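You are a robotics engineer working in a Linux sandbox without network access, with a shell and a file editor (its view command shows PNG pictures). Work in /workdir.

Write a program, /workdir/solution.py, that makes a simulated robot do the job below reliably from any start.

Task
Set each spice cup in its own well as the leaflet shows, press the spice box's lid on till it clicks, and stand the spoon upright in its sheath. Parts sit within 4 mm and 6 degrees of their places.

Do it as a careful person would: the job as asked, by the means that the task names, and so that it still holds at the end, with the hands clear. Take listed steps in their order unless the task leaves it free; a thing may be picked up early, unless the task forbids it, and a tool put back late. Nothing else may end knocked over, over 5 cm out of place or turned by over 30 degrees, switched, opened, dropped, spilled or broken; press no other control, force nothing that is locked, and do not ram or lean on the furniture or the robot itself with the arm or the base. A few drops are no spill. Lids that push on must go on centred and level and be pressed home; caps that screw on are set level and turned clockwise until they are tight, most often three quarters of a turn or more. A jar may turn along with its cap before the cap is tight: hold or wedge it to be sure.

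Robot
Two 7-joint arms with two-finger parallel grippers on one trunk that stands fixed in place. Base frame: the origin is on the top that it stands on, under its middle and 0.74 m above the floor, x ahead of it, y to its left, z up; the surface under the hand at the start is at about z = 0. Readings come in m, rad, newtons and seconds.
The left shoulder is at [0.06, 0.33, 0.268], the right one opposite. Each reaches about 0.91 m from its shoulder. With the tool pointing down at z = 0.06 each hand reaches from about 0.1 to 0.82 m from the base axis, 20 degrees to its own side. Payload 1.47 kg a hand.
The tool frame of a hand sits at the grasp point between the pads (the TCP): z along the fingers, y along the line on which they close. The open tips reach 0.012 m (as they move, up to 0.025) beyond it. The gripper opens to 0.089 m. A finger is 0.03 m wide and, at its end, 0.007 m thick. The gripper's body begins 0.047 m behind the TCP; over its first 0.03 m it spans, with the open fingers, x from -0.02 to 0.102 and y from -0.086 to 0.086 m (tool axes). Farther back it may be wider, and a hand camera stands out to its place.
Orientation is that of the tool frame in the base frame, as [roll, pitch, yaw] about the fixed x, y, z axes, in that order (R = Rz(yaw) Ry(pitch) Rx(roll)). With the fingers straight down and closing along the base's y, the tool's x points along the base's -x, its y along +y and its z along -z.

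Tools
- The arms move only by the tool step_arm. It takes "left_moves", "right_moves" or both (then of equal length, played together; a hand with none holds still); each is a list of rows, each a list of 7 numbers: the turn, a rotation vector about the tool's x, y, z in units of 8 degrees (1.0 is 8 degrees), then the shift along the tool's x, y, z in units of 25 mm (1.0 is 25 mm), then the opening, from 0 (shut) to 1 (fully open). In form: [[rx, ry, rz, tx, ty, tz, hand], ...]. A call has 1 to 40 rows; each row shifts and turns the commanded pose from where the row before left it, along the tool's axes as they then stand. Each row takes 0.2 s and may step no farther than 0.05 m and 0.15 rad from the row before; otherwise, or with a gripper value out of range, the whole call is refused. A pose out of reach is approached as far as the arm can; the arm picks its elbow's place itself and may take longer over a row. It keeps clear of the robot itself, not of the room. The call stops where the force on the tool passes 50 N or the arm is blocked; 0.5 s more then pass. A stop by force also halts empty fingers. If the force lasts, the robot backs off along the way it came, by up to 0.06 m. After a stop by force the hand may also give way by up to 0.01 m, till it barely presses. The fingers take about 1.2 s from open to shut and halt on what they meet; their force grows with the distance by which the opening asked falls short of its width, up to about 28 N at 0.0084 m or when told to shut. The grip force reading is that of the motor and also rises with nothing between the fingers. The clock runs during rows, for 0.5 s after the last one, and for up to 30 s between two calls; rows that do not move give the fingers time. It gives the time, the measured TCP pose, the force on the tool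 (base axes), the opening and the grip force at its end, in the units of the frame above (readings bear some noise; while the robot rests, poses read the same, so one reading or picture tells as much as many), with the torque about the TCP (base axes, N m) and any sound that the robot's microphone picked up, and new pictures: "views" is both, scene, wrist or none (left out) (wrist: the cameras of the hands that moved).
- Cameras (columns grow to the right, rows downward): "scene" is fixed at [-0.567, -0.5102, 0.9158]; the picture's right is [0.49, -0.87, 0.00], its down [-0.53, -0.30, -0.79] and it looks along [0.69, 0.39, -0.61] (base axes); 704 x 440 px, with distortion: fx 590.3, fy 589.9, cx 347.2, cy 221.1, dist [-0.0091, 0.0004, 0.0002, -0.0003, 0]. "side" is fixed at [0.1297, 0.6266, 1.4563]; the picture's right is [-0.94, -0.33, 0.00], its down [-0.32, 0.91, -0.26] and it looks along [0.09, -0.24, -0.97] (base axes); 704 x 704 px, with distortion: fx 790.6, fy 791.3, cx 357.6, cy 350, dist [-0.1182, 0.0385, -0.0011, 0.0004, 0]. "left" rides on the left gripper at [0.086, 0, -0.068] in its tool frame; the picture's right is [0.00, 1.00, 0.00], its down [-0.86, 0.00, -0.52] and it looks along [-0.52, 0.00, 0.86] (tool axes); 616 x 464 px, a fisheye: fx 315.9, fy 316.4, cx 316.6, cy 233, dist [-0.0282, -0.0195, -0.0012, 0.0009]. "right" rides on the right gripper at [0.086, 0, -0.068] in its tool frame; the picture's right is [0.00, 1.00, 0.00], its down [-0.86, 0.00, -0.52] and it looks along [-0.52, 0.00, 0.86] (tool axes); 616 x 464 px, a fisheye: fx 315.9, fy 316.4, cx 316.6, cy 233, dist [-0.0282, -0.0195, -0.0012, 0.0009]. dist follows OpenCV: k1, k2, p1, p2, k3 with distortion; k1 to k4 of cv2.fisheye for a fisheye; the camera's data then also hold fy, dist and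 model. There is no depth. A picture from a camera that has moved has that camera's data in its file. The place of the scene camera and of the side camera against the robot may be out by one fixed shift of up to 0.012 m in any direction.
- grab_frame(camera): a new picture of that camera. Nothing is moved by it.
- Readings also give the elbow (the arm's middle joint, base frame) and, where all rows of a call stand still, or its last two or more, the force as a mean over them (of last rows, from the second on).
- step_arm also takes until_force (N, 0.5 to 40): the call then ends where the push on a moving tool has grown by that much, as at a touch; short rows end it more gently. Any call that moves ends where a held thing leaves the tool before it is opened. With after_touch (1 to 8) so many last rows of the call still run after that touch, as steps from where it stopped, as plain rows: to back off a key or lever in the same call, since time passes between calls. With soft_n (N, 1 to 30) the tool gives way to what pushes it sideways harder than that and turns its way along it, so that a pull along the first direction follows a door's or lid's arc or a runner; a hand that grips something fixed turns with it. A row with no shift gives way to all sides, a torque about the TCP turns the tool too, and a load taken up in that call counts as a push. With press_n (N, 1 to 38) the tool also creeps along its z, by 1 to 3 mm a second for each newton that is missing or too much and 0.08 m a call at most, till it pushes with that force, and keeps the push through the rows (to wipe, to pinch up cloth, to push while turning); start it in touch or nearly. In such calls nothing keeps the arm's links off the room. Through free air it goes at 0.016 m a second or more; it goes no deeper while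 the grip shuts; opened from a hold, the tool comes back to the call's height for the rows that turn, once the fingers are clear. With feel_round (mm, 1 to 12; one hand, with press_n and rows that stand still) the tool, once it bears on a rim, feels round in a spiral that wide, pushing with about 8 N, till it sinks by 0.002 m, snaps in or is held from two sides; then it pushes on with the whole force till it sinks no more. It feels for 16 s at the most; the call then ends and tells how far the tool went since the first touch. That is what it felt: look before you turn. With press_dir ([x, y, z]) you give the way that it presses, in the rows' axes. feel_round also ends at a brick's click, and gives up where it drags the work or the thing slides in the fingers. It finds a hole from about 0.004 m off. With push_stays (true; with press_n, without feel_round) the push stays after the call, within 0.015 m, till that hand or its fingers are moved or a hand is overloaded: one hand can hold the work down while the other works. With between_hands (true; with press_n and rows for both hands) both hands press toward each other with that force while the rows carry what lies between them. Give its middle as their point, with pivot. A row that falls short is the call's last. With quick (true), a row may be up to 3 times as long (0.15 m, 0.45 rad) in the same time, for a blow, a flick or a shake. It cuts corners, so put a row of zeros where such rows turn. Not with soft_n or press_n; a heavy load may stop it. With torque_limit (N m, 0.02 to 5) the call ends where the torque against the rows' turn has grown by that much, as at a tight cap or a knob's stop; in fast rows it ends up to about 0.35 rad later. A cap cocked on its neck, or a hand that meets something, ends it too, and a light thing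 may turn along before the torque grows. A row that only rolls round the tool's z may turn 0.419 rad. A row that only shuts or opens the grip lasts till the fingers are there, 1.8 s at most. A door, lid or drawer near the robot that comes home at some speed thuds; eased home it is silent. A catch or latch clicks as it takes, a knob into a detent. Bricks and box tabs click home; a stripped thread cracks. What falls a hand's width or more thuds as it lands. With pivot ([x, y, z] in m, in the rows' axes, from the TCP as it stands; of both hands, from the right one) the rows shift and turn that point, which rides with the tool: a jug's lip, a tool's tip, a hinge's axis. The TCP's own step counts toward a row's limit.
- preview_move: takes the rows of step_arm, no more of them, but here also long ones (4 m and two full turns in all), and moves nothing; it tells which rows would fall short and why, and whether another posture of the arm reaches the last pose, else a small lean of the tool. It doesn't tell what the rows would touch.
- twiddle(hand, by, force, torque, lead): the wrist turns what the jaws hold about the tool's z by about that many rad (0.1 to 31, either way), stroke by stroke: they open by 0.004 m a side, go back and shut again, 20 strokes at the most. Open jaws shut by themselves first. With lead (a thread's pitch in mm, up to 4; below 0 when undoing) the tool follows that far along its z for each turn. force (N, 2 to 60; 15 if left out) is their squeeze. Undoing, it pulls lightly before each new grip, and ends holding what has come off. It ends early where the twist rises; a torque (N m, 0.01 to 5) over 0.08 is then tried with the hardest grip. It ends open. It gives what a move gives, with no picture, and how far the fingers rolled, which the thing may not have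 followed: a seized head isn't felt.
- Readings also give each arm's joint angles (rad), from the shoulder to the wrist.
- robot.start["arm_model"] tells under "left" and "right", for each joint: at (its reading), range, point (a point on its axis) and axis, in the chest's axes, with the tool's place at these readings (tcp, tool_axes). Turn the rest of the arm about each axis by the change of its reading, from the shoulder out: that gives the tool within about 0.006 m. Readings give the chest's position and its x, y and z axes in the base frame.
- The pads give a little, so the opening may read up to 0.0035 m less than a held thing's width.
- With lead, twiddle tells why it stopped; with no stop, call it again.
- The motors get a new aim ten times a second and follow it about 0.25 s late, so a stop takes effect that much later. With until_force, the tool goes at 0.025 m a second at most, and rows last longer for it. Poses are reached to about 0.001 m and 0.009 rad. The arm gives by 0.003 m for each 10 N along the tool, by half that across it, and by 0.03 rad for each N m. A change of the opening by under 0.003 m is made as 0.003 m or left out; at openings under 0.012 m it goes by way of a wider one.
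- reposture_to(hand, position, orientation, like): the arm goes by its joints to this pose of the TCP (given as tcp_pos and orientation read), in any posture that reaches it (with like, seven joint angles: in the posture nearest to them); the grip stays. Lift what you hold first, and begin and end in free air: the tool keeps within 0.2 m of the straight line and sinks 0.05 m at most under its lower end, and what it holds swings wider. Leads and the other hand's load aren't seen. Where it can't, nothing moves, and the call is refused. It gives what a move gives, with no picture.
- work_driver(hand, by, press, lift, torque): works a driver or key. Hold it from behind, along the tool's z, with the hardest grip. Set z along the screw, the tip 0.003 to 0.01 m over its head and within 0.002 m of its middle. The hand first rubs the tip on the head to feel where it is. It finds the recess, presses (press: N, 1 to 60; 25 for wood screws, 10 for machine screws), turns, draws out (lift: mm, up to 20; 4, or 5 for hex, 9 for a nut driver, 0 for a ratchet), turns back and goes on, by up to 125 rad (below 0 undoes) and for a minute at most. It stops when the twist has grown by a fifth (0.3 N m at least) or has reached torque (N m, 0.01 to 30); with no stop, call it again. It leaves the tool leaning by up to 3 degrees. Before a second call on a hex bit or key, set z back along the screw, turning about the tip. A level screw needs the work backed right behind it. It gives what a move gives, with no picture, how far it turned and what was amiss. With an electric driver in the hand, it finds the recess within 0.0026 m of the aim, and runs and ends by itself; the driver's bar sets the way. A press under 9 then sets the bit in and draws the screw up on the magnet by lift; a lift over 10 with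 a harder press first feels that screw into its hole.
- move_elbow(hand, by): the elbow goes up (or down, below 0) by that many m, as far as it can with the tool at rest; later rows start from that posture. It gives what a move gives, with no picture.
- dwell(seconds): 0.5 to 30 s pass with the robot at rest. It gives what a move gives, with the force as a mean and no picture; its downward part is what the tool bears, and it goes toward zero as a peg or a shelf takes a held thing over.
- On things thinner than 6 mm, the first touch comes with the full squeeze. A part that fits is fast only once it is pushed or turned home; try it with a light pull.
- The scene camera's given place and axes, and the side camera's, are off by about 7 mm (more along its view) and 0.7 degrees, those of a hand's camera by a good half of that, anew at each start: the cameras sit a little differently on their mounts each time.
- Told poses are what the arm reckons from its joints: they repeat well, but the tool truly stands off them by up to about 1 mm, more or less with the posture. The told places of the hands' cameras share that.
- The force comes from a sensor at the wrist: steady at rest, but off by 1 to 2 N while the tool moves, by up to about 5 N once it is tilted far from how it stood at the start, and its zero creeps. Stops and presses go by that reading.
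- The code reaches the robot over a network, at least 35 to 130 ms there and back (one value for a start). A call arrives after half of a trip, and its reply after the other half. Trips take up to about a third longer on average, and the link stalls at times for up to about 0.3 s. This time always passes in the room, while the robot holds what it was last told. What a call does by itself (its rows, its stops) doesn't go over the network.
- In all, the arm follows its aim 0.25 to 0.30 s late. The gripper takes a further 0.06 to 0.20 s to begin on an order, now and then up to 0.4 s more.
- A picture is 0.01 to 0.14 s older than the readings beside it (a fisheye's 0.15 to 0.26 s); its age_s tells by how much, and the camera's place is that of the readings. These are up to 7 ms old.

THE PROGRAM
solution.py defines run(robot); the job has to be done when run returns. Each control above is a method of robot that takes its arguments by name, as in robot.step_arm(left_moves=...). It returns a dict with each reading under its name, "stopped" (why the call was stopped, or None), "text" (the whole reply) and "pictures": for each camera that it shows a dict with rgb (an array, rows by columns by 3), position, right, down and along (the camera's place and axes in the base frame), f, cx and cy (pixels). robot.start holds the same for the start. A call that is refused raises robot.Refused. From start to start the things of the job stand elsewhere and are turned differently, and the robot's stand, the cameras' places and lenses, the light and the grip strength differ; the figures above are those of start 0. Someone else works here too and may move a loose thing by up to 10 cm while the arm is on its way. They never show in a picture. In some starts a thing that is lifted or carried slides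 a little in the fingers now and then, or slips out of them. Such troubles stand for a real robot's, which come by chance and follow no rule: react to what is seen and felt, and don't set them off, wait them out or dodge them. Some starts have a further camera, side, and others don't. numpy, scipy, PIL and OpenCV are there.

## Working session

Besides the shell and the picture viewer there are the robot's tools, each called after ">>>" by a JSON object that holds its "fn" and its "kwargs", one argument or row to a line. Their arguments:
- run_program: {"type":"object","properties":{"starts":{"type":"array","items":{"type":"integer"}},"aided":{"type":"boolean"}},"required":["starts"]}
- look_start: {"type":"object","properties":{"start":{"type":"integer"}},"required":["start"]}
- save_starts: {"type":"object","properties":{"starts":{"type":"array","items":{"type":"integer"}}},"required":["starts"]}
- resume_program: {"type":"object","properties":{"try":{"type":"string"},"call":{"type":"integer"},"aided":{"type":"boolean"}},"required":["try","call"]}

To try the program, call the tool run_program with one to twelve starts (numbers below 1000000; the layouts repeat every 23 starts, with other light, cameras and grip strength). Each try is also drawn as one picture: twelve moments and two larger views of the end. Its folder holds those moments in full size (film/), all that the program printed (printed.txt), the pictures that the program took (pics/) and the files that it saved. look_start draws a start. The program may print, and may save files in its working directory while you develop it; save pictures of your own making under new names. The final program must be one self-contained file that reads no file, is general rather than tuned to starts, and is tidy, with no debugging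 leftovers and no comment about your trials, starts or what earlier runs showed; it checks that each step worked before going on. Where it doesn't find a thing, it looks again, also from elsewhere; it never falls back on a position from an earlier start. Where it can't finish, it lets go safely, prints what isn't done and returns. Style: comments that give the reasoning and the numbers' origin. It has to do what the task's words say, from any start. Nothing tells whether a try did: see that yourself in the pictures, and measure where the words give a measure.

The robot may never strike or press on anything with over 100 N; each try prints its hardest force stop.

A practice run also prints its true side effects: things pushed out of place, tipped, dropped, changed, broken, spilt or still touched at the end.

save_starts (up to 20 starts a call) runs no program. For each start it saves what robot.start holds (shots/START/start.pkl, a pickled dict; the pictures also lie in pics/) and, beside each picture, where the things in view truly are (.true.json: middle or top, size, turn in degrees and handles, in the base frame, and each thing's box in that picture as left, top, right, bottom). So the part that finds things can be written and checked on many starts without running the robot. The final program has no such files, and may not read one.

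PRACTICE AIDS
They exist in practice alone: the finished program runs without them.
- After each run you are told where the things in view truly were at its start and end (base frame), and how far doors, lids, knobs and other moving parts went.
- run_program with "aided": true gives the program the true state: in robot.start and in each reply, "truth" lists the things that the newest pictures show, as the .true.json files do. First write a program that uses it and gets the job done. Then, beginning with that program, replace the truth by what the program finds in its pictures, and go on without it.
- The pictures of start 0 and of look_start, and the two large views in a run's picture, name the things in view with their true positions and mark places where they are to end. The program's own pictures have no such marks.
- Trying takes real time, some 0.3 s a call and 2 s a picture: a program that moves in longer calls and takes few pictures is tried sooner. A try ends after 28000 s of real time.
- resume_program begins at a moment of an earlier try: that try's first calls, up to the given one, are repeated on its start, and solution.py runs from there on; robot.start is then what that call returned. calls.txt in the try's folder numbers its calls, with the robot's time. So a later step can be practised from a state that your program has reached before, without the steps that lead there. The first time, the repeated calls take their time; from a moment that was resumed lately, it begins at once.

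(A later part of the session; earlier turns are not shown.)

```bash
cd /workdir; cat src/c_find.py
```

```text
# --------------------------------------------------------------------------- finding the parts

# A cup's rim is a bright line, but round the white salt only its outer edge shows.
CUP_RIMS = [Edge(ring(CUP_RIM[0], CUP_H), "white", "ridge"),
            Edge(ring(CUP_RIM[1], CUP_H), "white", "fall"),
            Edge(ring(CUP_RIM[1], CUP_H), "grey", "step")]
# In shade the rim is dull, and the edge of the darker spice within it shows best.
FALLEN_RIMS = [*CUP_RIMS[:2], Edge(ring(SPICE_R, CUP_H), "white", "rise")]
FOOT_EDGE = Edge(ring(CUP_FOOT_R, 0), "grey", "step")
CUP_BODY = np.vstack([ring(CUP_FOOT_R, 0), cylinder(CUP_R, 0.004, CUP_H)])
LID_EDGES = [Edge(ring(radius, LID_H), "white", kind)
             for radius, kind in zip(LID_RING, ("rise", "fall"))]
BOX_OUTLINE = Edge(ring(BOX_R - 0.001, BOX_SHOULDER), "white", "fall")
SHEATH_EDGE = Edge(ring(SHEATH_HOLE_R, SHEATH_TOP, (SHEATH_OUT, 0.0)), "grey", "rise")
CLOSED_BOX_EDGES = [SHEATH_EDGE, *(edge._replace(points=edge.points + [0, 0, LID_HOME])
                                   for edge in LID_EDGES)]
STAND_BODY = block(*[[-STAND_HALF, STAND_HALF]] * 2, [0.0, STAND_H])
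# The handle with its rounded ends, and the bowl as half an ellipsoid with its back toward y.
SPOON_BODIES = [np.vstack([cylinder(HANDLE_R, 0.0025, HANDLE_L - 0.0025),
                           cylinder(HANDLE_R - 0.002, 0.0, HANDLE_L)]),
                np.vstack([ring(np.cos(rise), np.sin(rise), count=16) for rise in (0, 0.5, 1, 1.4)])
                [:, [0, 2, 1]] * [BOWL_HALF_W, BOWL_DEPTH, BOWL_HALF_L]
                + [0.0, BOWL_FACE, SPOON_L - BOWL_HALF_L]]

SLIDES = [0.01, 0.01, 0, 0, 0, 0]  # the slack of a round thing that stands on the table
SLIDES_AND_TURNS = [0.01, 0.01, 0, 0.1, 0, 0]
# The box's slack and that of a hand's camera, which is about 4 mm and 0.4 degrees off its told place.
CALIBRATES = SLIDES_AND_TURNS + [0.004] * 3 + [0.4 * DEG] * 3
TUMBLES = [0.01, 0.01, 0.01, 0, 0.2, 0.2]  # that of a round thing that has fallen


def best_fit(fits, quality, shown=0.5):
    good = [fit for fit in fits if fit.quality > quality and fit.shown > shown]
    return max(good, key=lambda fit: fit.quality * fit.shown, default=None)


def fit_cup(views, start, slack, place=frame, hidden=(), rims=CUP_RIMS):
    return max((fit_edges(views, [rim], start, slack, place, hidden, (6, 3, 2.5)) for rim in rims),
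               key=lambda fit: fit.quality)


def fit_lid(views, start, slack, place=frame, hidden=()):
    return fit_edges(views, LID_EDGES, start, slack, place, hidden)


def fit_spoon(views, start, slack, place=frame, hidden=()):
    return fit_cover(views, SPOON_BODIES, [start], slack, place, hidden)


def fit_box(views, box, filled=(), hidden=(), slack=CALIBRATES):
    """Fit the box by its rim, its sheath and its empty wells; to calibrate, the mount too."""
    edges = [Edge(ring(WELL_R, WELL_TOP, well_centre(np.zeros(6), well)), "grey", "step")
             for well in WELLS.values() if well not in filled]
    edges += [Edge(ring(RIM_R, RIM_TOP), "white", "ridge"), SHEATH_EDGE]
    hidden = [*hidden, *(cylinder(CUP_R + 0.003, WELL_TOP, FLOOR + CUP_H, well_centre(box, well))
                         for well in filled)]
    reaches = (12, 8, 4, 2.5) if slack is CALIBRATES else (8, 4, 2.5)
    return fit_edges(views, edges, box, slack, hidden=hidden, reaches=reaches)


def sheath_turns(view, foot):
    """The directions from the box's foot in which the picture may show the black sheath."""
    turns = np.arange(0, 360, 2) * DEG
    tints = [view.tint_at(disc(0.8 * SHEATH_R, foot[2] + 0.9 * SHEATH_TOP, spot))
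             for spot in foot[:2] + SHEATH_OUT * unit(turns)]
    light = np.array([np.nan if tint is None else tint[2] for tint in tints])
    # The sheath has under two thirds of the brightness of the table 12 degrees to each side.
    dark = np.nan_to_num(np.minimum(np.roll(light, 6), np.roll(light, -6)) - light)
    return turns[(dark == ndimage.maximum_filter(dark, 21, mode="wrap")) & (dark > 0.4)]


def spot_box(view, filled=(), hidden=()):
    """Search the picture for a disc of the box's size with the sheath at its side."""
    fits = []
    for centre in round_patches(view, RIM_TOP, (0.05, 0.095), (0.108, 0.125), 0.004)[:3]:
        # Its height is left free to take up the error of a camera that is not calibrated yet.
        foot = fit_edges([view], [BOX_OUTLINE], upright(centre), [0.01] * 3 + [0] * 3,
                         hidden=hidden, reaches=(20, 10, 5)).x
        for turn in sheath_turns(view, foot):
            fit = fit_box([view], np.r_[upright(foot, turn=turn), view.mount], filled, hidden)
            if abs(fit.x[3] - turn) < 8 * DEG:
                fits.append(fit)
    return best_fit(fits, 0.68, 0.3 if filled else 0.5)


def fit_mount(views):
    """Fit the box and the camera's mount to several views; None if too few show the box.

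    The fit to a single view mixes up the two, but does tell where the box is in that picture.
    Making these agree first leaves the fit to the edges only a short way to go.
    """
    spotted = [(view, fit.x) for view in views if (fit := spot_box(view))]
    if len(spotted) < 2:
        return None
    start = np.r_[spotted[-1][1][:6], views[0].mount]

    def drawn(view, x):
        return view.project(put(ring(RIM_R, RIM_TOP, count=6), *frame(x)), x[6:]).ravel()

    def terms(y):
        return np.hstack([y, *(drawn(view, start + y * CALIBRATES) - drawn(view, x)
                               for view, x in spotted)])

    return fit_box(views, start + least_squares(terms, np.zeros(12)).x * CALIBRATES)


def spot_closed_box(view, hidden=()):
    lid = spot_lid(view, LID_HOME)
    turns = sheath_turns(view, upright(lid.x)) if lid else []
    return best_fit([fit_edges([view], CLOSED_BOX_EDGES, upright(lid.x, turn=turn),
                               SLIDES_AND_TURNS, hidden=hidden) for turn in turns], 0.65)


def spice_gap(tint, name):
    """How far a colour is from that of a spice.

    Brightness counts less, as it changes with shade, and so does the last of a vivid colour's
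    weakest channel, which is mostly noise and glare.
    """
    tint, usual = (np.clip(each, -0.8, 0.9) for each in (tint, SPICE_TINTS[name]))
    return np.linalg.norm((tint - usual) * [1, 1, 0.4], axis=-1)


def spice_tint(view, cup):
    return view.tint_at(put(disc(0.6 * CUP_R, CUP_H - 0.002), *frame(cup)))


def spot_cups(view):
    """The cups that stand on the table, each as its place and the colour of its spice."""
    cups = []
    for centre in round_patches(view, CUP_H, (0, 0.022), (0.03, 0.04), 0.002):
        tint = spice_tint(view, upright(centre))
        if tint is not None and min(spice_gap(tint, name) for name in WELLS) < 0.4:
            fit = fit_cup([view], upright(centre), SLIDES, rims=CUP_RIMS[:2])
            tint = spice_tint(view, fit.x)
            # Other round things match a rim along three quarters of it at the most.
            if fit.quality > 0.8 and fit.shown > 0.6 and tint is not None:
                cups.append((fit.x, tint))
    return cups


def spot_lid(view, height=0.0):
    centres = round_patches(view, height + LID_H, LID_RING, (0.108, 0.125), 0.004)[:3]
    # The box, which is as big, matches half of these edges at the most.
    return best_fit([fit_lid([view], upright(centre, height), SLIDES) for centre in centres], 0.65)


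def fit_stand(views, stand):
    """Fit the stand with the spoon in it, whose bowl may face any of its four sides."""
    bodies = [STAND_BODY, *(body + [0, 0, FLOOR] for body in SPOON_BODIES)]
    stand = fit_cover(views, bodies, [stand], [0.005, 0.005, 0, 0.4, 0, 0]).x
    fits = [fit_cover(views, bodies, [upright(stand, turn=stand[3] + quarter * np.pi / 2)],
                     [0.001, 0.001, 0, 0.03, 0, 0]) for quarter in range(4)]
    return max(fits, key=lambda fit: fit.quality)


def spot_stand(view, cups):
    """Brown spices are of the wood's colour, so the places of the cups are passed over."""
    fits = []
    for centre in round_patches(view, STAND_H, (0, 0.02), (0.035, 0.045), 0.002):
        tint = view.tint_at(disc(0.7 * STAND_HALF, STAND_H, centre))
        if (tint is not None and np.linalg.norm(tint[:2] - WOOD_TINT) < 0.25
                and all(distance(cup, centre) > 0.035 for cup in cups)):
            fits.append(fit_stand([view], upright(centre)))
    return best_fit(fits, 0.9)


def ovals(layer, levels):
    """The outlines of the patches that are oval where the layer is cut at one of the levels."""
    for level in levels:
        for outline in cv2.findContours(np.uint8(layer > level), cv2.RETR_LIST,
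                                        cv2.CHAIN_APPROX_SIMPLE)[0]:
            sums = cv2.moments(outline)
            if (area := sums["m00"]) > 300:
                spread = np.array([[sums["mu20"], sums["mu11"]], [sums["mu11"], sums["mu02"]]]) / area
                # No shape of the same spread is as big as the ellipse; a square has 0.955 of it.
                if area > 0.965 * 4 * np.pi * np.sqrt(np.linalg.det(spread)):
                    yield (np.array([sums["m10"], sums["m01"]]) / area
                           + ring(2, 0)[:, :2] @ np.linalg.cholesky(spread).T)


def guess_mouths(view, name):
    """Places for a cup whose spice is an oval of its own colour or, in shade, a dark one.

    A disc's outline tells its distance and its slant, but not to which side it slants.
    """
    light = np.log(cv2.GaussianBlur(view.layers["white"], (0, 0), 1) + 4)
    for outline in (*ovals(spice_gap(view.tint, name), (0.2, 0.3, 0.45, 0.6)),
                    *ovals(light, np.arange(2, 5.5, 0.15))):
        rays = view.rays(outline)
        sight = rays.sum(0) / np.linalg.norm(rays.sum(0))
        spread, ways = np.linalg.eigh(np.cov(rays.T, bias=True))
        mouth = view.eye + sight * SPICE_R / np.sqrt(2 * spread[2])
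        slant = np.arccos(np.sqrt(spread[1] / spread[2]))
        for side in (1, -1):
            axis = side * np.sin(slant) * ways[:, 1] - np.cos(slant) * sight
            yield tilted(mouth - CUP_H * axis, axis)


def guess_in_box(views, box, filled, hidden):
    """Places for a cup in the box, either end up, where it may show only by that end's edge."""
    wells = [well_centre(box, well) for well in WELLS.values() if well not in filled]
    # Of a cup on the wells' plate, that edge is the only one on which all views agree at its height.
    ticks = np.arange(-BOX_R, BOX_R, 0.001)
    cells = block(box[0] + ticks, box[1] + ticks, [WELL_TOP + CUP_H])
    edges = np.min([view.values(cv2.GaussianBlur(abs(view.layers["grain"]), (0, 0), 1.5),
                                view.project(cells)) for view in views], 0)
    band = abs(np.hypot(*np.mgrid[-28:29, -28:29]) - 1000 * SPICE_R) < 3
    rings = cv2.filter2D(np.sqrt(edges).reshape(len(ticks), -1), -1, np.float32(band))
    for place in (upright(cells[rings.argmax()], WELL_TOP), *(upright(at, FLOOR) for at in wells)):
        yield place
        yield tilted(raised(place, CUP_H)[:3], [0, 0, -1])

    def bareness(centre):
        return fit_edges(views, [Edge(ring(WELL_R, WELL_TOP), "grey", "step")], upright(centre),
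                         [0.0005, 0.0005, 0, 0, 0, 0], hidden=hidden, reaches=[2.5]).quality

    # A cup that is tipped into a well hides much of its edge, and has its middle 30 mm over its
    # floor. Mouth down, without the bevel of its foot to stand on, it is 7 mm farther out.
    for centre, tilt in product(sorted(wells, key=bareness)[:2], (30 * DEG, 55 * DEG)):
        for axis in ring(np.sin(tilt), np.cos(tilt), count=16):
            yield tilted([*centre, FLOOR + 0.03] - CUP_H / 2 * axis, axis)
            yield tilted([*centre, FLOOR + 0.03] + (CUP_H / 2 + 0.007) * axis, -axis)


def fit_ends(views, guesses, near, hidden, fewest=1):
    """Fits of a cup at any tilt by its upper end, each with the number of views that face it."""
    tried = []
    for place in guesses:
        foot, axes = frame(place)
        mouth, lowest = foot + CUP_H * axes[:, 2], put(CUP_BODY, foot, axes)[:, 2].min()
        if (distance(place, near) > 0.12 or not -0.015 < lowest < 0.055
                or any(np.linalg.norm(np.r_[foot, mouth] - other) < 0.006 for other in tried)):
            continue
        tried.append(np.r_[foot, mouth])
        end, outward, rims = ((mouth, axes[:, 2], FALLEN_RIMS) if tilt_of(place) < 115 * DEG
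                              else (foot, -axes[:, 2], [FOOT_EDGE]))
        facing = [view for view in views if (view.eye - end) @ outward
                  > np.cos(75 * DEG) * np.linalg.norm(view.eye - end)]
        if len(facing) >= fewest:
            yield fit_cup(facing, place, TUMBLES, hidden=hidden, rims=rims), len(facing)


def fit_upside_down(views, near, hidden):
    return fit_edges(views, [FOOT_EDGE], tilted([*near[:2], CUP_H], [0, 0, -1]), SLIDES,
                     hidden=hidden, reaches=(12, 6, 3, 2.5))


def fit_lying(views, near, hidden):
    """Fits of a cup on its side by its outline, for when its mouth is in shade or out of sight.

    Its steel mirrors the table, and stands out only on top, where it mirrors the ceiling.
    """
    arc = CUP_R * unit(np.linspace(40, 140, 7) * DEG) + [0, CUP_R]
    top_and_mouth = [np.array([[end * CUP_H / 2, *point] for end in (1, -1) for point in arc]),
                     ring(CUP_R, CUP_H / 2, (0, CUP_R))[:, [2, 0, 1]]]
    for turn in np.arange(0, 360, 60) * DEG:
        fit = fit_cover(views, top_and_mouth, [upright(near, turn=turn)],
                        [0.01, 0.01, 0, 0.4, 0, 0], hidden=hidden, layer="thing")
        axis = np.append(unit(fit.x[3]), 0)
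        yield fit._replace(x=tilted(np.append(fit.x[:2], CUP_R) - CUP_H / 2 * axis, axis))


def spot_fallen_cup(views, name, near, table):
    """The fit with the most in its favour.

    One view is matched just as well by the wrong slant, and about half of any by chance.
    """
    hidden = table.lookalikes()
    guesses = (each for view in views for each in guess_mouths(view, name))
    overturned = [fit_upside_down(views, near, hidden), *fit_lying(views, near, table.bodies())]
    found = [*fit_ends(views, guesses, near, hidden), *((fit, len(views)) for fit in overturned)]
    if distance(near, table.box) < BOX_R + CUP_R:  # in a single view, a well passes for a cup's end
        found += fit_ends(views, guess_in_box(views, table.box, table.filled, hidden), near, hidden, 2)
    rated = [((fit.quality - 0.5) * fit.shown * count, fit) for fit, count in found
             if fit.quality > 0.62 and fit.shown > 0.4]
    print("fallen cup", [(round(e, 2), round(f.quality, 2), round(f.shown, 2), round(tilt_of(f.x) / DEG)) for e, f in rated])  # DEV
    return max(rated, key=lambda each: each[0], default=(0, None))[1]


def spot_fallen_lid(views, near):
    """A lid comes down about where it was let go, but one side may stay up on the box."""
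    axes = [(0, 0, 1), *((*(0.22 * unit(side * 60 * DEG)), 1) for side in range(6))]
    fits = [fit_edges(views, LID_EDGES, tilted([*near[:2], 0.02], axis), TUMBLES,
                      reaches=(30, 20, 10, 5, 2.5)) for axis in axes]
    print("fallen lid", [(round(f.quality, 2), round(f.shown, 2), round(tilt_of(f.x) / DEG)) for f in fits])  # DEV
    return best_fit(fits, 0.6, 0.3)


def spot_fallen_spoon(views, near, hidden):
    """Keep the cells of space that are wood from all sides, and fit the spoon along their length."""
    ticks, heights = np.arange(-0.12, 0.12, 0.003), np.arange(0.002, 0.115, 0.003)
    cells = np.stack(np.meshgrid(near[0] + ticks, near[1] + ticks, heights), -1)
    wood = np.array([view.values(view.layers["wood"] * view.masked(hidden), view.project(cells), 0)
                     for view in views])
    solid = (wood.min(0) >= 0) & ((wood > 0).sum(0) >= min(3, len(views)))
    labels, _ = ndimage.label(solid, np.ones((3, 3, 3)))
    fits = []
    for label in np.flatnonzero(np.bincount(labels[solid], minlength=1) > 40):
        lump = cells[labels == label]
        middle, length = lump.mean(0), np.linalg.eigh(np.cov(lump.T))[1][:, 2]
        # The bowl is never down in a hole, so the foot is reckoned from its end.
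        for axis in (length, -length):
            foot = middle + (((lump - middle) @ axis).max() - SPOON_L) * axis
            starts = [tilted(foot, axis, turn) for turn in np.arange(0, 360, 30) * DEG]
            fits.append(fit_cover(views, SPOON_BODIES, starts, [0.003] * 3 + [0.3, 0.05, 0.05],
                                  hidden=hidden))
    print("fallen spoon", [(round(f.quality, 2), round(f.shown, 2), round(tilt_of(f.x) / DEG)) for f in fits])  # DEV
    return best_fit(fits, 0.65, 0.3)
```

```bash
cd /workdir; cat src/d_arm.py
```

```text
# ------------------------------------------------------------------------------------ the arms

# yaw is the direction of the hand's camera side; lean tilts the hand's body toward that side.
Pose = namedtuple("Pose", "x y z yaw lean", defaults=[0.0])

# The robot is fixed at 45 degrees to the wall behind the table. These are the direction of that
# wall and its distance, less 15 mm for the socket on it.
TO_WALL, WALL = unit(-45 * DEG), 0.54
MARGIN = 0.015  # the room that the hand likes to have from the things round it
TRAVEL_Z = 0.17  # puts the fingertips 4 cm over the spoon, the tallest of the parts
# Heading, reach and height at which a hand can turn round, clear of the wall and the leaflet,
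REST = {"left": (60 * DEG, 0.28, 0.34), "right": (25 * DEG, 0.26, 0.34)}
# and at which it is out of the other's way, even where that one works beyond the middle.
IDLE = {"left": (70 * DEG, 0.28, 0.4), "right": (12 * DEG, 0.26, 0.52)}
# The arm as its arm_model gives it: upper arm, forearm and hand, each as (along, across).
UPPER_ARM, FOREARM, HAND = (0.293, 0.0525), (0.3425, 0.0775), (0.247, 0.076)
TWISTS = np.arange(-165, 166, 5) * DEG  # 10 degrees short of the last joint's stops
# With the fingertips at the table, a hand that leans farther touches it with wrist or camera.
LEANS = np.arange(-60, 26, 5) * DEG
FAR_OVER = -42 * DEG  # from this lean on, the wrist is more beside the fingers than over them
HAND_BODY = np.vstack([
    block([0.05, 0.075, 0.102], [-0.025, 0, 0.025], [-0.047]),  # the camera
    block([0.115], [-0.025, 0.025], [-0.08]),
    block([-0.04, 0.04], [-0.055, 0, 0.055], [-0.075]),  # the gripper's body
    *(ring(0.05, back, count=16) for back in np.arange(-0.2, -0.09, 0.02)),
    ring(HAND[1] + 0.045, -HAND[0], count=16)])  # the wrist, to whichever side it stands out


def tool_axes(yaw, lean):
    return Rotation.from_euler("yxz", [-lean, np.pi, yaw]).as_matrix()


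def backed(pose, by):
    """The pose drawn back along the fingers."""
    return Pose(*(pose[:3] - by * tool_axes(pose.yaw, pose.lean)[:, 2]), pose.yaw, pose.lean)


def hand_points(pose, width=FULL_OPENING):
    """Points on the outside of the hand."""
    tip, across = tip_reach(width), np.array([-1, 1])
    along = [-FINGER_HALF, 0, FINGER_HALF]
    fingers = [block(along, across * (width / 2 + out), [z]) for out, z in
               ((TIP_THICK, tip), (FINGER_THICK, tip - TIP_LENGTH), (0.03, -0.03), (0.042, -0.047))]
    return put(np.vstack([*fingers, HAND_BODY]), np.array(pose[:3]), tool_axes(pose.yaw, pose.lean))


class Arm:
    def __init__(self, robot, name, table):
        self.robot, self.name, self.table, self.reply = robot, name, table, robot.start
        model = robot.start["arm_model"][name]
        self.shoulder = np.add(model["point"][0], robot.start["chest position"])
        self.handed = -np.sign(model["axis"][0][2])  # the sense in which joints 1 and 7 count
        told = robot.start["pictures"][name]
        camera = np.array([told["right"], told["down"], told["along"]]).T
        self.mount = np.r_[(told["position"] - self.read("tcp_pos")) @ self.axes,
                           Rotation.from_matrix(self.axes.T @ camera).as_rotvec()]
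        self.opening = FULL_OPENING
        self.hold = None
        self.clicks = 0

    def read(self, reading):
        return np.array(self.reply[f"{self.name}_{reading}"])

    @property
    def axes(self):
        return Rotation.from_euler("xyz", self.read("orientation")).as_matrix()

    @property
    def pose(self):
        axes = self.axes
        return Pose(*self.read("tcp_pos"), np.arctan2(axes[0, 1], -axes[1, 1]),
                    np.arcsin(-axes[2, 0]))

    @property
    def foot(self):
        """Where the held part's foot is."""
        return self.hold.frame(self.read("tcp_pos"), self.axes)[0]

    def heading(self, place):
        return np.arctan2(place[1] - self.shoulder[1], place[0] - self.shoulder[0])

    def polar(self, pose):
        """A pose as heading and reach from the shoulder, height, twist off the heading and lean."""
        heading = self.heading(pose)
        return np.array([heading, distance(pose, self.shoulder), pose.z,
                         wrap(pose.yaw - heading), pose.lean])

    def at(self, heading, reach, z, twist=0.0, lean=0.0):
        return Pose(*(self.shoulder[:2] + reach * unit(heading)), z, heading + twist, lean)

    def room(self, *poses):
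        """The least room that the hand and its load have from tall things at these poses."""
        points = [hand_points(pose, self.opening) for pose in poses]
        if self.hold:
            points += [put(cylinder(self.hold.part.radius, 0, self.hold.part.height),
                           *self.hold.frame(np.array(pose[:3]), tool_axes(pose.yaw, pose.lean)))
                       for pose in poses]
        return self.table.tall_room(np.vstack(points))

    def suits(self, pose):
        """Whether the last joint stays off its stops and the elbow within bounds.

        The elbow swings far out behind as the wrist nears the base and, if the hand leans far over,
        to the side that it leans to. The right one has the wall on its right.
        """
        twist = self.polar(pose)[3]
        wrist = distance(backed(pose, HAND[0]), self.shoulder) - HAND[1] * np.cos(pose.lean)
        if pose.lean < FAR_OVER and (wrist < 0.2 or self.name == "right" and twist > -15 * DEG):
            return False
        return wrist > 0.14 and abs(twist) < TWISTS[-1] + DEG

    def roomy(self, pose, off_wall=0.0):
        """The nearest pose at which the hand can turn right round, drawn back so far from the wall.

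        It then sweeps 0.135 m, which has to miss both the arm's own base and the mast's pole.
        """
        place = np.maximum(pose[:2] - off_wall * TO_WALL, [0.14, -np.inf])
        span = 0.97 * (np.hypot(*UPPER_ARM) + np.hypot(*FOREARM))  # the elbow stays a little bent
        farthest = HAND[1] + np.sqrt(span ** 2 - (pose.z + HAND[0] - self.shoulder[2]) ** 2)
        return self.at(self.heading(place), np.clip(distance(place, self.shoulder), 0.25, farthest),
                       pose.z, np.clip(self.polar(pose)[3], *TWISTS[[0, -1]]), pose.lean)

    def over(self, place, z, twist=0.0):
        """The upright pose nearest over a place that is clear of tall things."""
        pose = Pose(*place[:2], z, self.heading(place) + twist)
        return max((self.roomy(pose, by) for by in np.arange(0, 0.25, 0.02)),
                   key=lambda pose: min(self.room(pose), MARGIN))

    def path(self, *goals, step=0.03):
        """Poses through the goals, on arcs round the arm's base and without winding the wrist."""
        poses, start = [], self.polar(self.pose)
        wound = self.handed * self.read("joint angles")[6]
        start[3] = wound + wrap(start[3] - wound)
        for end in map(self.polar, goals):
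            way = end - start
            length = np.linalg.norm([way[0] * max(start[1], end[1]), way[1], way[2]])
            count = int(np.ceil(max(1, length / step, np.hypot(way[0] + way[3], way[4]) / 0.12)))
            poses += [self.at(*(start + way * part)) for part in np.arange(1, count + 1) / count]
            start = end
        return poses

    def route(self, goal):
        """The goal, after a detour away from the wall if the way is tighter than its two ends."""
        enough = min(MARGIN, self.room(self.pose, goal)) - 0.005
        if self.room(*self.path(goal)) >= enough:
            return [goal]
        routes = [[goal], *([self.roomy(self.pose, by), self.roomy(goal, by), goal]
                            for by in np.arange(0.04, 0.25, 0.04))]
        print("detour", round(enough, 3), [round(float(self.room(*self.path(*route))), 3) for route in routes])  # DEV
        return max(routes, key=lambda route: min(self.room(*self.path(*route)), enough))

    def rows(self, poses):
        rows, tcp, axes = [], self.read("tcp_pos"), self.axes
        for pose in poses:
            aim = tool_axes(pose.yaw, pose.lean)
            turn = Rotation.from_matrix(axes.T @ aim).as_rotvec() / (8 * DEG)
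            rows.append([*turn, *((pose[:3] - tcp) @ axes / 0.025), self.opening / FULL_OPENING])
            tcp, axes = np.array(pose[:3]), aim
        return np.array(rows).tolist()

    def reaches(self, first, *more):
        """Whether the arm can go to these poses in turn. A preview's rows may be long ones."""
        rows = self.rows([*self.path(first)[::-4][::-1], *more])
        return "fall short" not in self.robot.preview_move(**{f"{self.name}_moves": rows})["text"]

    def step(self, rows, **options):
        try:
            self.reply = self.robot.step_arm(**{f"{self.name}_moves": rows}, **options)
        except self.robot.Refused as refusal:
            raise Setback(f"a move was refused: {refusal}") from refusal
        self.clicks += "snap" in (self.reply.get("heard") or "")
        if self.hold and ("left the tool" in (self.reply["stopped"] or "")
                          or self.read("grip_width") < 0.4 * self.hold.part.width):
            name, place, self.hold = self.hold.name, upright(self.foot), None
            raise Slip(name, place)

    def unroll(self):
        """A Pose has no roll, but a move that was stopped or fell short may have left some."""
        roll = Rotation.from_matrix(self.axes.T @ tool_axes(*self.pose[3:])).as_rotvec()
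        if count := int(np.linalg.norm(roll) / 0.025):
            row = [*(roll / count / (8 * DEG)).tolist(), 0, 0, 0, self.opening / FULL_OPENING]
            self.step([row] * min(count, 40))

    def go(self, goal, step=0.03, detour=False):
        self.unroll()
        poses = self.path(*(self.route(goal) if detour else [goal]), step=step)
        for first in range(0, len(poses), 40):
            self.step(self.rows(poses[first:first + 40]))
            if self.reply["stopped"]:
                raise Setback(f"the {self.name} arm was stopped: {self.reply['stopped']}")
        if np.linalg.norm(np.subtract(self.pose[:3], goal[:3])) > 0.006:
            raise Setback(f"the {self.name} arm fell short")

    def travel(self, goal):
        self.square_up()
        self.go(goal, 0.04, detour=True)

    def lift(self, by, step=0.015):
        self.go(self.pose._replace(z=self.pose.z + by), step)

    def feel(self, goal, force=4.0):
        """Creep toward the goal till something is touched; returns how far it still is."""
        self.step(self.rows(self.path(goal, step=0.003)[:40]), until_force=force)
        return np.linalg.norm(np.subtract(self.pose[:3], goal[:3]))

    def grip(self, opening):
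        self.opening = opening
        self.step([[0.0] * 6 + [opening / FULL_OPENING]])
        return float(self.read("grip_width"))

    def look(self):
        """A picture after a still row, since the picture is older than the pose given with it."""
        self.step([[0.0] * 6 + [self.opening / FULL_OPENING]], views="wrist")
        return View(self.reply["pictures"][self.name], self.mount, self.read("tcp_pos"), self.axes,
                    float(self.read("grip_width")))

    def square_up(self):
        """Bring the elbow back into the vertical plane through the hand.

        It drifts out of that as the hand turns, and the upper arm may then flip right round.
        """
        if max(abs(self.read("joint angles")[[2, 4]])) < 0.2:
            return
        heading, reach, z, twist, _ = self.polar(self.pose)
        out, up = reach - HAND[1], z + HAND[0] - self.shoulder[2]
        upper, fore, span = np.hypot(*UPPER_ARM), np.hypot(*FOREARM), np.hypot(out, up)
        at_shoulder, at_elbow = np.arccos(np.clip(
            [(upper ** 2 + span ** 2 - fore ** 2) / (2 * upper * span),
             (upper ** 2 + fore ** 2 - span ** 2) / (2 * upper * fore)], -1, 1))
        crank, fore_crank = np.arctan2(*UPPER_ARM[::-1]), np.arctan2(*FOREARM[::-1])
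        pitch = np.pi / 2 - np.arctan2(up, out) - at_shoulder - crank
        bend = np.pi - at_elbow + crank + fore_crank
        joints = [-self.handed * heading, pitch, 0, bend, 0, np.pi - pitch - bend,
                  self.handed * twist]
        with suppress(self.robot.Refused):  # the arm then works on as it stands
            self.reply = self.robot.reposture_to(
                hand=self.name, position=self.read("tcp_pos").tolist(),
                orientation=self.read("orientation").tolist(), like=np.array(joints).tolist())

    def rise(self, z=TRAVEL_Z):
        """Draw the hand clear of the table, then out from the base and upright at height z."""
        if self.pose.z < 0.13:
            by = min(0.09, 0.14 - self.pose.z)
            self.go(backed(self.pose, by) if self.pose.lean > FAR_OVER
                    else self.pose._replace(z=self.pose.z + by), 0.02)
        _, _, height, twist, lean = self.polar(self.pose)
        goal = self.over(self.pose, max(height, z), twist)
        if abs(lean) > 3 * DEG or np.linalg.norm(np.subtract(goal[:3], self.pose[:3])) > 0.01:
            self.go(goal, detour=True)

    def park(self):
        self.rise(REST[self.name][2])
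        self.travel(self.at(*REST[self.name]))
        self.square_up()


# A part that is carried: how to fit it, convex bodies that cover all of it that is not glass, its
# radius and height, how far above its foot the fingertips take it, the opening that they come
# with, the width that they then read, and the scatter in the measure of its swing in the hand.
Part = namedtuple("Part", "fit bodies radius height grip opening width scatter")
# 18 mm of a cup's wall are a firm hold and leave the fingertips 6 mm over the wells' plate.
CUP = Part(fit_cup, [cylinder(CUP_R + 0.002, 0, CUP_H)], CUP_R, CUP_H, CUP_H - 0.018,
           0.07, 0.0505, 2 * DEG)
LID_SECTION = [(LID_RING[0] - 0.002, LID_H), (LID_R, LID_H), (LID_R, 0), (LID_R - 0.007, 0)]
LID = Part(fit_lid, [np.array([[*(r * unit((step + end) * 15 * DEG)), z] for r, z in LID_SECTION
                               for end in (0, 1)]) for step in range(24)],
           LID_R, KNOB_TOP, LID_H + 0.0035, 0.05, 0.0276, 0.8 * DEG)
# This puts the pads on the top of the handle, which is thicker than the bowl above it.
SPOON = Part(fit_spoon, SPOON_BODIES, BOWL_HALF_W, SPOON_L, 0.056, 0.04, 0.0096, 4 * DEG)
# A cup on its side, to be taken by its two ends; its turn is square to its axis.
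LYING_CUP = CUP._replace(height=2 * CUP_R, grip=CUP_R, width=CUP_H - 0.001)
PARTS = {"lid": LID, "spoon": SPOON, **dict.fromkeys(WELLS, CUP)}


class Hold:
    """How a part at some place is taken by a hand of that yaw and lean, and then sits in it.

    x is where its gripped point is in the tool's axes, its turn against the hand's yaw, its roll
    about the tool's x and the hand's lean at which it is upright.
    """

    def __init__(self, name, place, yaw, lean=0.0, aside=0.0, opening=None, grip=None, part=None):
        self.name, self.place, self.yaw, self.part = name, place, yaw, part or PARTS[name]
        self.opening, self.grip = opening or self.part.opening, grip or self.part.grip
        tilt, roll = tilts_for(place, yaw)
        deeper = 0.0
        if self.part is CUP:  # the fingertips have to pass the widest line of one that is lying
            deeper = 0.6 * min(self.grip, CUP_H - self.grip) * max(0.0, np.sin(tilt - lean))
        elif self.part is LID:  # the corners of slanting fingertips have to stay off its glass
            deeper = -FINGER_HALF * abs(np.tan(tilt - lean))
        self.depth = self.part.height - self.grip + 2 * abs(deeper)  # how far it is in the hand
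        self.x = np.array([aside, 0, tip_reach(self.part.width) - deeper, place[3] - yaw, roll,
                           lean - tilt])
        self.grain = None

    def frame(self, tcp, axes, x=None):
        x = self.x if x is None else x
        own = axes @ tool_axes(0, x[5]).T @ Rotation.from_euler("zx", x[3:5]).as_matrix()
        return put(x[:3], tcp, axes) - self.grip * own[:, 2], own

    def pose(self, place, yaw):
        """The hand's pose that has the part at that place, or as near its tilt as it can lean."""
        lean = max(self.x[5] + tilts_for(place, yaw)[0], LEANS[0])
        offset, _ = self.frame(np.zeros(3), tool_axes(yaw, lean))
        return Pose(*(place[:3] - offset), yaw, lean)

    @property
    def grasp(self):
        return self.pose(self.place, self.yaw)

    def resting(self, spot, yaw):
        """A place in which the part can be left: upright if the hand can lean so far, else lying.

        A cup rights itself from 35 degrees. The spoon is laid as flat as the hand can.
        """
        least, most = LEANS[[0, -1]] - self.x[5]
        if self.name != "spoon" and least < 35 * DEG:
            return upright(spot)
        tilt = np.clip(most if most > -least else least, -np.pi / 2, np.pi / 2)
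        return tilted([*spot, self.part.width / 2], [*(np.sin(tilt) * unit(yaw)), np.cos(tilt)])

    def bodies(self, view):
        return [put(body, *self.frame(view.tcp, view.axes)) for body in self.part.bodies]

    def close_on(self, pose, view):
        """The fingers have just shut on the part, and so centred and squared it."""
        gripped = put(np.array([0, 0, self.grip]), *frame(self.place))
        self.x[:3] = (gripped - view.tcp) @ view.axes * [1, 0, 1]
        self.x[4:] = 0.0, pose.lean - tilts_for(self.place, pose.yaw)[0]
        self.grain = self._grain(view, self.x)

    def measure(self, view, lookalikes):
        """Flat pads leave a part free to slide along them and to swing about their line."""
        if self.part is CUP:
            x = self._follow_grain(view)
        else:
            slack = [0.0005 + 0.004 * abs(np.sin(self.x[5])), 0.001, 0.004, 0, 0.01, 0.08]
            fit = self.part.fit([view.unmasked()], self.x, slack,
                                lambda x: self.frame(view.tcp, view.axes, x),
                                lookalikes if self.part is SPOON else ())
            print("hold", self.name, ((fit.x - self.x) * 1e3).round(1), round(fit.quality, 2), round(fit.shown, 2))  # DEV
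            if self.part is SPOON and fit.shown < 0.7:  # against the spices it has no outline
                return
            x = fit.x if fit.quality > 0.45 else None
        if x is None:
            raise Unseen(f"the {self.name} cannot be made out in the hand")
        if abs(x[2] - self.x[2]) > 0.0015 or abs(x[5] - self.x[5]) > self.part.scatter:  # DEV
            print("MOVED in hand", self.name, ((x - self.x) * 1e3).round(1).tolist())  # DEV
        self.x[[0, 2]] = x[[0, 2]]
        if abs(x[5] - self.x[5]) > self.part.scatter:
            self.x[5] = x[5]

    def _follow_grain(self, view):
        """The pads hide too much of a cup's rim, so it is followed by the grain of its spice."""
        def match(x):
            # A swing shifts the grain much as a slide does, and is the less likely of the two.
            return np.corrcoef(self.grain, self._grain(view, x))[0, 1] - abs(x[5] - self.x[5])

        # By chance the grain matches by up to 0.25, and a fine powder hardly matches itself better.
        if match(self.x) > 0.45:
            return self.x
        best = max((self.x + [0, 0, slide, 0, 0, swing * DEG] for swing in np.arange(-12, 13, 1.5)
                    for slide in np.arange(-0.008, 0.014, 0.0004)), key=match)
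        print("grain", round(match(self.x), 2), round(match(best), 2))  # DEV
        return best if match(best) > 0.3 or match(best) - match(self.x) < 0.05 else None

    def _grain(self, view, x):
        patch = block(*[np.arange(-0.015, 0.015, 0.0007)] * 2, [CUP_H - 0.004])
        return view.values(view.layers["grain"],
                           view.project(put(patch, *self.frame(view.tcp, view.axes, x))))
```

```bash
cd /workdir; cat src/e_table.py; cat tmp/dev.py
```

```text
# ----------------------------------------------------------------------------------- the table

CELL = 0.005
GRID = np.stack(np.meshgrid(np.arange(-0.2, 1.05, CELL), np.arange(-0.6, 0.95, CELL),
                            indexing="ij"), -1)  # a little more than the hands reach

# The robot's own parts as upright cylinders (x, y, radius, top): the arms' bases, the foot of its
# mast, the two ends of the plate on that, and the pole, which leans back by 14 degrees.
ROBOT = [(0.06, 0.33, 0.06, 0.33), (0.06, -0.33, 0.06, 0.33),
         (0, 0, 0.045, 0.1), (0.05, 0, 0.037, 0.1), (-0.09, 0, 0.04, 0.1),
         *((-0.02 - 0.25 * (top - 0.2), 0, 0.025, top) for top in (0.2, 0.3, 0.4, 0.5))]


class Table:
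    """What is known of the table: the places of the parts and where it was seen to be bare."""

    def __init__(self):
        self.box = None
        self.loose = {}  # places of the standing cups, the lid, and the spoon in its stand
        self.lost = {}  # last known places of parts that slipped or are no longer seen there
        self.stand = None  # its place once the spoon is out of it
        self.seated = []  # the cups in their wells
        self.closed = False
        self.bare = np.zeros(GRID.shape[:2], bool)
        self.room = np.ones(GRID.shape[:2])

    @property
    def filled(self):
        return [WELLS[name] for name in self.seated]

    def home(self, name):
        """Where a part is to be set down. The leaflet has the spoon's bowl edgewise to the box."""
        if name == "lid":
            return upright(self.box, LID_REST)
        if name == "spoon":
            return upright(sheath_centre(self.box), FLOOR, self.box[3])
        return upright(well_centre(self.box, WELLS[name]), FLOOR)

    def is_home(self, name, place):
        """A lid with one side up on the box's rim is tilted by only 2 degrees."""
        return (np.linalg.norm(place[:3] - self.home(name)[:3]) < 0.004
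                and tilt_of(place) < (1.2 * DEG if name == "lid" else UPRIGHT_ENOUGH))

    def lose(self, name, place):
        self.loose.pop(name, None)
        self.lost[name] = place

    def confirm_box(self, view, hidden=()):
        """Measure the box afresh; False if it is no longer where it was."""
        if self.closed:  # the lid's height depends on how far it has been pressed
            fit = fit_edges([view], CLOSED_BOX_EDGES, self.box, [0.003, 0.003, 0.001, 0.01, 0, 0],
                            hidden=hidden)
        else:
            fit = fit_box([view], self.box, self.filled, hidden, [0.003, 0.003, 0, 0.01, 0, 0])
        print("box", ((fit.x - self.box) * 1e3).round(1), round(fit.quality, 2), round(fit.shown, 2))  # DEV
        if fit.quality < 0.55 or distance(fit.x, self.box) > 0.004:
            return False
        self.box = upright(fit.x, turn=fit.x[3])
        return True

    def spot_box(self, view, hidden=()):
        """Search the whole picture for the box; says whether it was found."""
        fit = spot_closed_box(view, hidden) if self.closed else spot_box(view, self.filled, hidden)
        if fit:
            self.box = fit.x[:6]
        return bool(fit) and self.confirm_box(view, hidden)

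    def posts(self, without=None):
        """The robot and the parts as upright cylinders (x, y, radius, top)."""
        posts = [*ROBOT, (*self.box[:2], BOX_R, RIM_TOP),
                 (*sheath_centre(self.box), SHEATH_R, SHEATH_TOP)]
        posts += [(*well_centre(self.box, well), CUP_R, FLOOR + CUP_H) for well in self.filled]
        stand = (np.sqrt(2) * STAND_HALF, STAND_H)
        sizes = {"lid": [(LID_R, LID_H), (KNOB_R, KNOB_TOP)],
                 "spoon": [stand, (BOWL_HALF_W, FLOOR + SPOON_L)]}
        if self.closed:
            posts += [(*self.box[:2], radius, LID_REST + top) for radius, top in sizes["lid"]]
        if self.stand is not None:
            posts.append((*self.stand[:2], *stand))
        for name, place in self.loose.items():
            if name != without:
                posts += [(*place[:2], *size) for size in sizes.get(name, [(CUP_R, CUP_H)])]
        return np.array(posts)

    def lookalikes(self):
        """Bodies round the known things that could be taken for a fallen part, or hide some of it."""
        cups = [*map(self.home, self.seated),
                *(place for name, place in self.loose.items() if name in WELLS)]
        bodies = [put(ring(CUP_R + 0.003, CUP_H), *frame(cup)) for cup in cups]
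        bodies.append(cylinder(SHEATH_R, 0, SHEATH_TOP, sheath_centre(self.box)))
        return bodies + [put(1.1 * STAND_BODY, *frame(stand))
                         for stand in (self.stand, self.loose.get("spoon")) if stand is not None]

    def bodies(self):
        """The robot and the known parts, 4 mm oversize."""
        return [cylinder(radius + 0.004, 0, top + 0.004, centre)
                for *centre, radius, top in self.posts()]

    def strays(self, views):
        """Places of unknown things as big as a cup or the spoon, where the table was bare."""
        found = []
        for view in views:
            things = ndimage.binary_opening((view.layers["thing"] > 0) & view.masked(self.bodies()))
            labels, _ = ndimage.label(things)
            sizes = np.bincount(labels.ravel(), things.ravel())
            sizes[labels[~ndimage.binary_erosion(view.clear, iterations=2)]] = 0  # these go on unseen
            for label in np.flatnonzero(sizes > 100):
                rays = view.rays(np.argwhere(labels == label)[:, ::-1])
                # What shows of such a thing is about a cup's radius up.
                patch = view.eye + rays * (CUP_R - view.eye[2]) / np.minimum(rays[:, 2:], -0.01)
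                spot = patch.mean(0)
                if (0.015 < distance(patch, spot).max() < 0.07 and self.room_at(patch).min() > 0
                        and all(distance(spot, other) > 0.04 for other in found)):
                    found.append(spot)
        print("strays", np.round(found, 3).tolist())  # DEV
        return found

    def note(self, views, wanted=(*WELLS, "lid", "spoon")):
        """Take in what the pictures show; returns the names of the loose parts seen."""
        def slant(view, place):
            return distance(view.eye, place) / view.eye[2]

        sightings = sorted(((slant(view, place), place, tint) for view in views
                            for place, tint in spot_cups(view)
                            if distance(place, self.box) > BOX_R), key=lambda each: each[0])
        cups = []  # each cup's place comes from its steepest view, its colour from them all
        for _, place, _ in sightings:
            if all(distance(place, other) > CUP_R for other, _ in cups):
                tints = [tint for _, at, tint in sightings if distance(at, place) < CUP_R]
                cups.append((place, np.median(tints, 0)))
        seen = self._name_cups(cups)

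        finders = {"lid": spot_lid}
        if self.stand is None:  # from above, the stand looks much the same without the spoon
            finders["spoon"] = partial(spot_stand, cups=[place for place, _ in cups])
        for name in set(finders) & set(wanted):
            fits = [(view, fit.x) for view in views if (fit := finders[name](view))
                    and distance(fit.x, self.box) > BOX_R]
            if fits:
                seen[name] = min(fits, key=lambda each: slant(*each))[1]
        self.loose.update(seen)
        self._map_bare(views)
        return set(seen)

    def _name_cups(self, cups):
        """Match cups to spices, one each, by colour; a cup that has not moved tends to its name."""
        names = [name for name in WELLS if name not in self.seated]
        if not cups or not names:
            return {}
        gaps = np.array([[spice_gap(tint, name) for name in names] for _, tint in cups])
        moved = np.array([[name in self.loose and distance(place, self.loose[name]) > CUP_R
                           for name in names] for place, _ in cups])
        return {names[column]: cups[row][0]
                for row, column in zip(*linear_sum_assignment(gaps + 0.1 * moved))
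                if gaps[row, column] < 0.4}

    def _map_bare(self, views):
        """Map where there is table or a known part, and how far that is from anything else."""
        for view in views:
            pixels = view.project(np.dstack([GRID, np.zeros(GRID.shape[:2])]))
            self.bare |= ((view.values(view.layers["table"], pixels) > 0.5)
                          & view.values(view.clear, pixels, 0)
                          & (distance(GRID, view.eye) < 1.6 * view.eye[2]))
        for *centre, radius, _ in self.posts():
            self.bare |= distance(GRID, centre) < radius + 0.01
        # Specks and slivers under 35 mm across are shadows and glints.
        bare = cv2.morphologyEx(self.bare.astype(np.uint8), cv2.MORPH_CLOSE, np.ones((7, 7))) > 0
        self.room = CELL * (ndimage.distance_transform_edt(bare) - ndimage.distance_transform_edt(~bare))

    def room_at(self, points):
        """Distance to the nearest unknown thing or to the table's edge; below zero beyond that."""
        cells = (points[..., :2] - GRID[0, 0]) / CELL
        return ndimage.map_coordinates(self.room, [cells[..., 0], cells[..., 1]], order=1)

    def tall_room(self, points):
        """The least room that these points have from the wall and from the leaflet.

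        The leaflet is whatever hides the table within 0.25 m of the wall. It is 0.27 m high and
        leans back by 1 in 2, so a point is before it if the table is bare down that slope.
        """
        flat, z = points[:, :2], points[:, 2]
        wall = WALL - flat @ TO_WALL
        leaflet = np.max([wall - 0.25, z - 0.27, self.room_at(flat),
                          0.9 * self.room_at(flat - z[:, None] / 2 * TO_WALL)], 0)
        return min(wall.min(), leaflet.min())

    def crowding(self, points, without=None, margin=MARGIN):
        """A cost for coming within the margin of things; meeting one outweighs some near misses."""
        posts = self.posts(without)
        gaps = np.maximum(distance(points[:, None], posts) - posts[:, 2],
                          points[:, None, 2] - posts[:, 3]).min(0)
        gaps = np.append(gaps, self.tall_room(points))
        return np.sum(np.maximum(0, 1 - gaps / margin) ** 2) + 3 * np.sum(gaps < 0)

    def clear_height(self, path, radius):
        """The height for the foot of a part that is carried along these points.

        It clears by 12 mm whatever the part draws near to, and always the height of a cup, in
        case one was moved into the way. No higher, so that a part that slips has not far to fall.
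        """
        posts = self.posts()
        gaps = distance(np.array(path)[:, None], posts) - posts[:, 2] - radius
        near = gaps.min(0) < np.clip(gaps[0] - 0.002, 0.005, 0.03)
        return max([FLOOR + CUP_H, *posts[near, 3]]) + 0.012

    def free_spots(self, arm, radius):
        """The best places to set down such a part and take it again, each with a cost."""
        spots = GRID[::6, ::6].reshape(-1, 2)
        posts = self.posts()
        gap = (distance(spots[:, None], posts) - posts[:, 2]).min(1) - radius
        reach = distance(spots, arm.shoulder)
        lack = sum(np.maximum(0, want) for want in
                   (0.05 - gap, radius + 0.07 - self.room_at(spots), spots @ TO_WALL + 0.27 - WALL,
                    0.25 - reach, reach - 0.6, 0.16 - spots[:, 0],
                    -np.sign(arm.shoulder[1]) * spots[:, 1] - 0.05))
        costs = 20 * lack + distance(spots, arm.pose)
        return [(costs[index], spots[index]) for index in np.argsort(costs)[:50]]

    def finger_room(self, pose, width):
        """The least gap from fingers that are down in the box to its rim or to a cup in it."""
        tips, fingers = (put(block(np.linspace(-FINGER_HALF, FINGER_HALF, 7),
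                                   np.array([-1, 1]) * (width / 2 + thick), [0]),
                             np.array(pose[:3]), tool_axes(pose.yaw, 0))
                         for thick in (TIP_THICK, FINGER_THICK))
        # RIM_R is the middle of a wall that is 3 mm thick.
        return min([RIM_R - 0.0015 - distance(tips, self.box).max(),
                    *(distance(fingers, well_centre(self.box, well)).min() - CUP_R
                      for well in self.filled)])

# ---- development harness (not part of the final program)
import zlib as _zlib, base64 as _b64, pickle as _pickle, builtins as _b, traceback as _tb, sys as _sys, time as _time
_run = run
_STATE = None
_DROP = None
_MODEL = {'left': {'point': [[0.06, 0.33, 0.0]], 'axis': [[0.0, 0.0, -1.0]]}, 'right': {'point': [[0.06, -0.33, 0.0]], 'axis': [[0.0, 0.0, 1.0]]}}
def run(robot):
    global print
    out = open('out.txt', 'w'); log = []; calls = [0]; notes = []; last = {}
    def P(*a):
        _b.print(f'[{calls[0]}]', *a, file=out, flush=True)
        if str(a[0]).startswith(('Setback', 'Not', 'MOVED')): notes.append(f'[{calls[0]}] ' + ' '.join(map(str, a))[:90])
    print = P
    def stack():
        f = _sys._getframe(2); names = []
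        while f and f.f_code.co_name != 'run':
            if f.f_code.co_name not in ('persist', 'snapped', 'step', '<listcomp>', '<lambda>'): names.append(f.f_code.co_name)
            f = f.f_back
        return '/'.join(names[::-1])
    rng = np.random.default_rng(_zlib.crc32(np.asarray(robot.start['pictures']['left']['rgb']).tobytes()) if not _STATE else 0)
    begin = dict(robot.start)
    if _STATE:
        fake = dict(right=[1, 0, 0], down=[0, 1, 0], along=[0, 0, 1], position=np.zeros(3))
        begin['pictures'] = dict(left=fake, right=fake); begin.setdefault('arm_model', _MODEL); begin.setdefault('chest position', [0, 0, .2679])
    plan = _DROP(rng) if _DROP else {}
    class Spy:
        start = begin; Refused = robot.Refused
        def __getattr__(self, name):
            def call(**k):
                tag = stack(); arm = last.get('job') and last['job'].arm
                if name == 'step_arm' and tag.endswith('put_home/carry/go') and plan.get(arm.hold.name):
                    key = arm.name + '_moves'; rows = k[key]; where, lean, roll, dx, dy = plan[arm.hold.name].pop(0)
                    P('MOVED DROP', arm.hold.name, round(where, 2), round(lean), round(roll), round(dx, 3), round(dy, 3))
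                    up = -(0.004 + arm.hold.part.radius * np.sin(np.radians(max(abs(lean), abs(roll))))) / 0.025
                    rows = rows[:max(1, int(len(rows) * where))] + [[0, 0, 0, dx / .1, dy / .1, up / 4, 0]] * 4 + [[roll / 80, lean / 80, 0, 0, 0, 0, 0]] * 10
                    for i in range(0, len(rows), 40): robot.step_arm(**{key: rows[i:i + 40]}); calls[0] += 1
                    robot.step_arm(**{key: [[0] * 6 + [min(1, (arm.hold.part.width + .03) / .089)]]}); calls[0] += 1
                    k = {key: [[-roll / 80, -lean / 80, 0, 0, 0, -0.12, 0.9]] * 10 + [[0] * 7] * 8}
                r = getattr(robot, name)(**k); calls[0] += 1
                if name != 'preview_move':
                    h = k.get('hand') or ('left' if 'left_moves' in k else 'right')
                    _b.print(f"[{calls[0]}]    {tag} {h[0]} t={r['time']} p={r[h+'_tcp_pos']} w={r[h+'_grip_width']} F={r[h+'_force']} J={np.round(r[h+'_joint angles'],1).tolist()}",
                             r['stopped'] or '', r.get('heard') or '', file=out, flush=True)
                elif 'short' in r['text']: _b.print(f'[{calls[0]}]    preview', r['text'][:150], file=out)
                for cam, pic in r['pictures'].items():
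                    log.append(dict(tag=tag, call=calls[0], cam=cam, pic=pic, state={a: v for a, v in r.items() if a not in ('pictures', 'truth')}, truth=r.get('truth')))
                return r
            return call
    _persist = Job.persist; index = [0]; snaps = {}
    state = _pickle.loads(_zlib.decompress(_b64.b64decode(_STATE))) if _STATE else None
    def persist(job, step):
        index[0] += 1; last['job'] = job
        if state and index[0] < state['index']: return
        if state and index[0] == state['index']:
            job.table.__dict__.update(state['table']); job.arm = job.arms[state['arm']]; calls[0] = state['call']
            for a, m in zip(job.arms, state['mounts']): a.mount[:] = m; a.opening = float(a.read('grip_width'))
        def snapped():
            snaps[calls[0]] = _zlib.compress(_pickle.dumps(dict(index=index[0], call=calls[0], table=job.table.__dict__, arm=job.arms.index(job.arm), mounts=[a.mount for a in job.arms])))
            P('STEP', index[0]); return step()
        return _persist(job, snapped)
    Job.persist = persist
    t0 = _time.process_time()
    try: _run(Spy())
    except BaseException: P('Not done: crash'); _tb.print_exc(file=out); notes.append(_tb.format_exc()[-200:])
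    for l in log: l['pic'] = dict(l['pic'], rgb=cv2.imencode('.png', np.asarray(l['pic']['rgb']))[1])
    _pickle.dump(log, open('log.pkl', 'wb')); _pickle.dump(snaps, open('snaps.pkl', 'wb'))
    _b.print(f'cpu {_time.process_time()-t0:.0f}', '; '.join(n[:60] for n in notes if 'Not' in n or 'Trace' in n or 'Error' in n), sum('Setback' in n for n in notes), 'setbacks')
```

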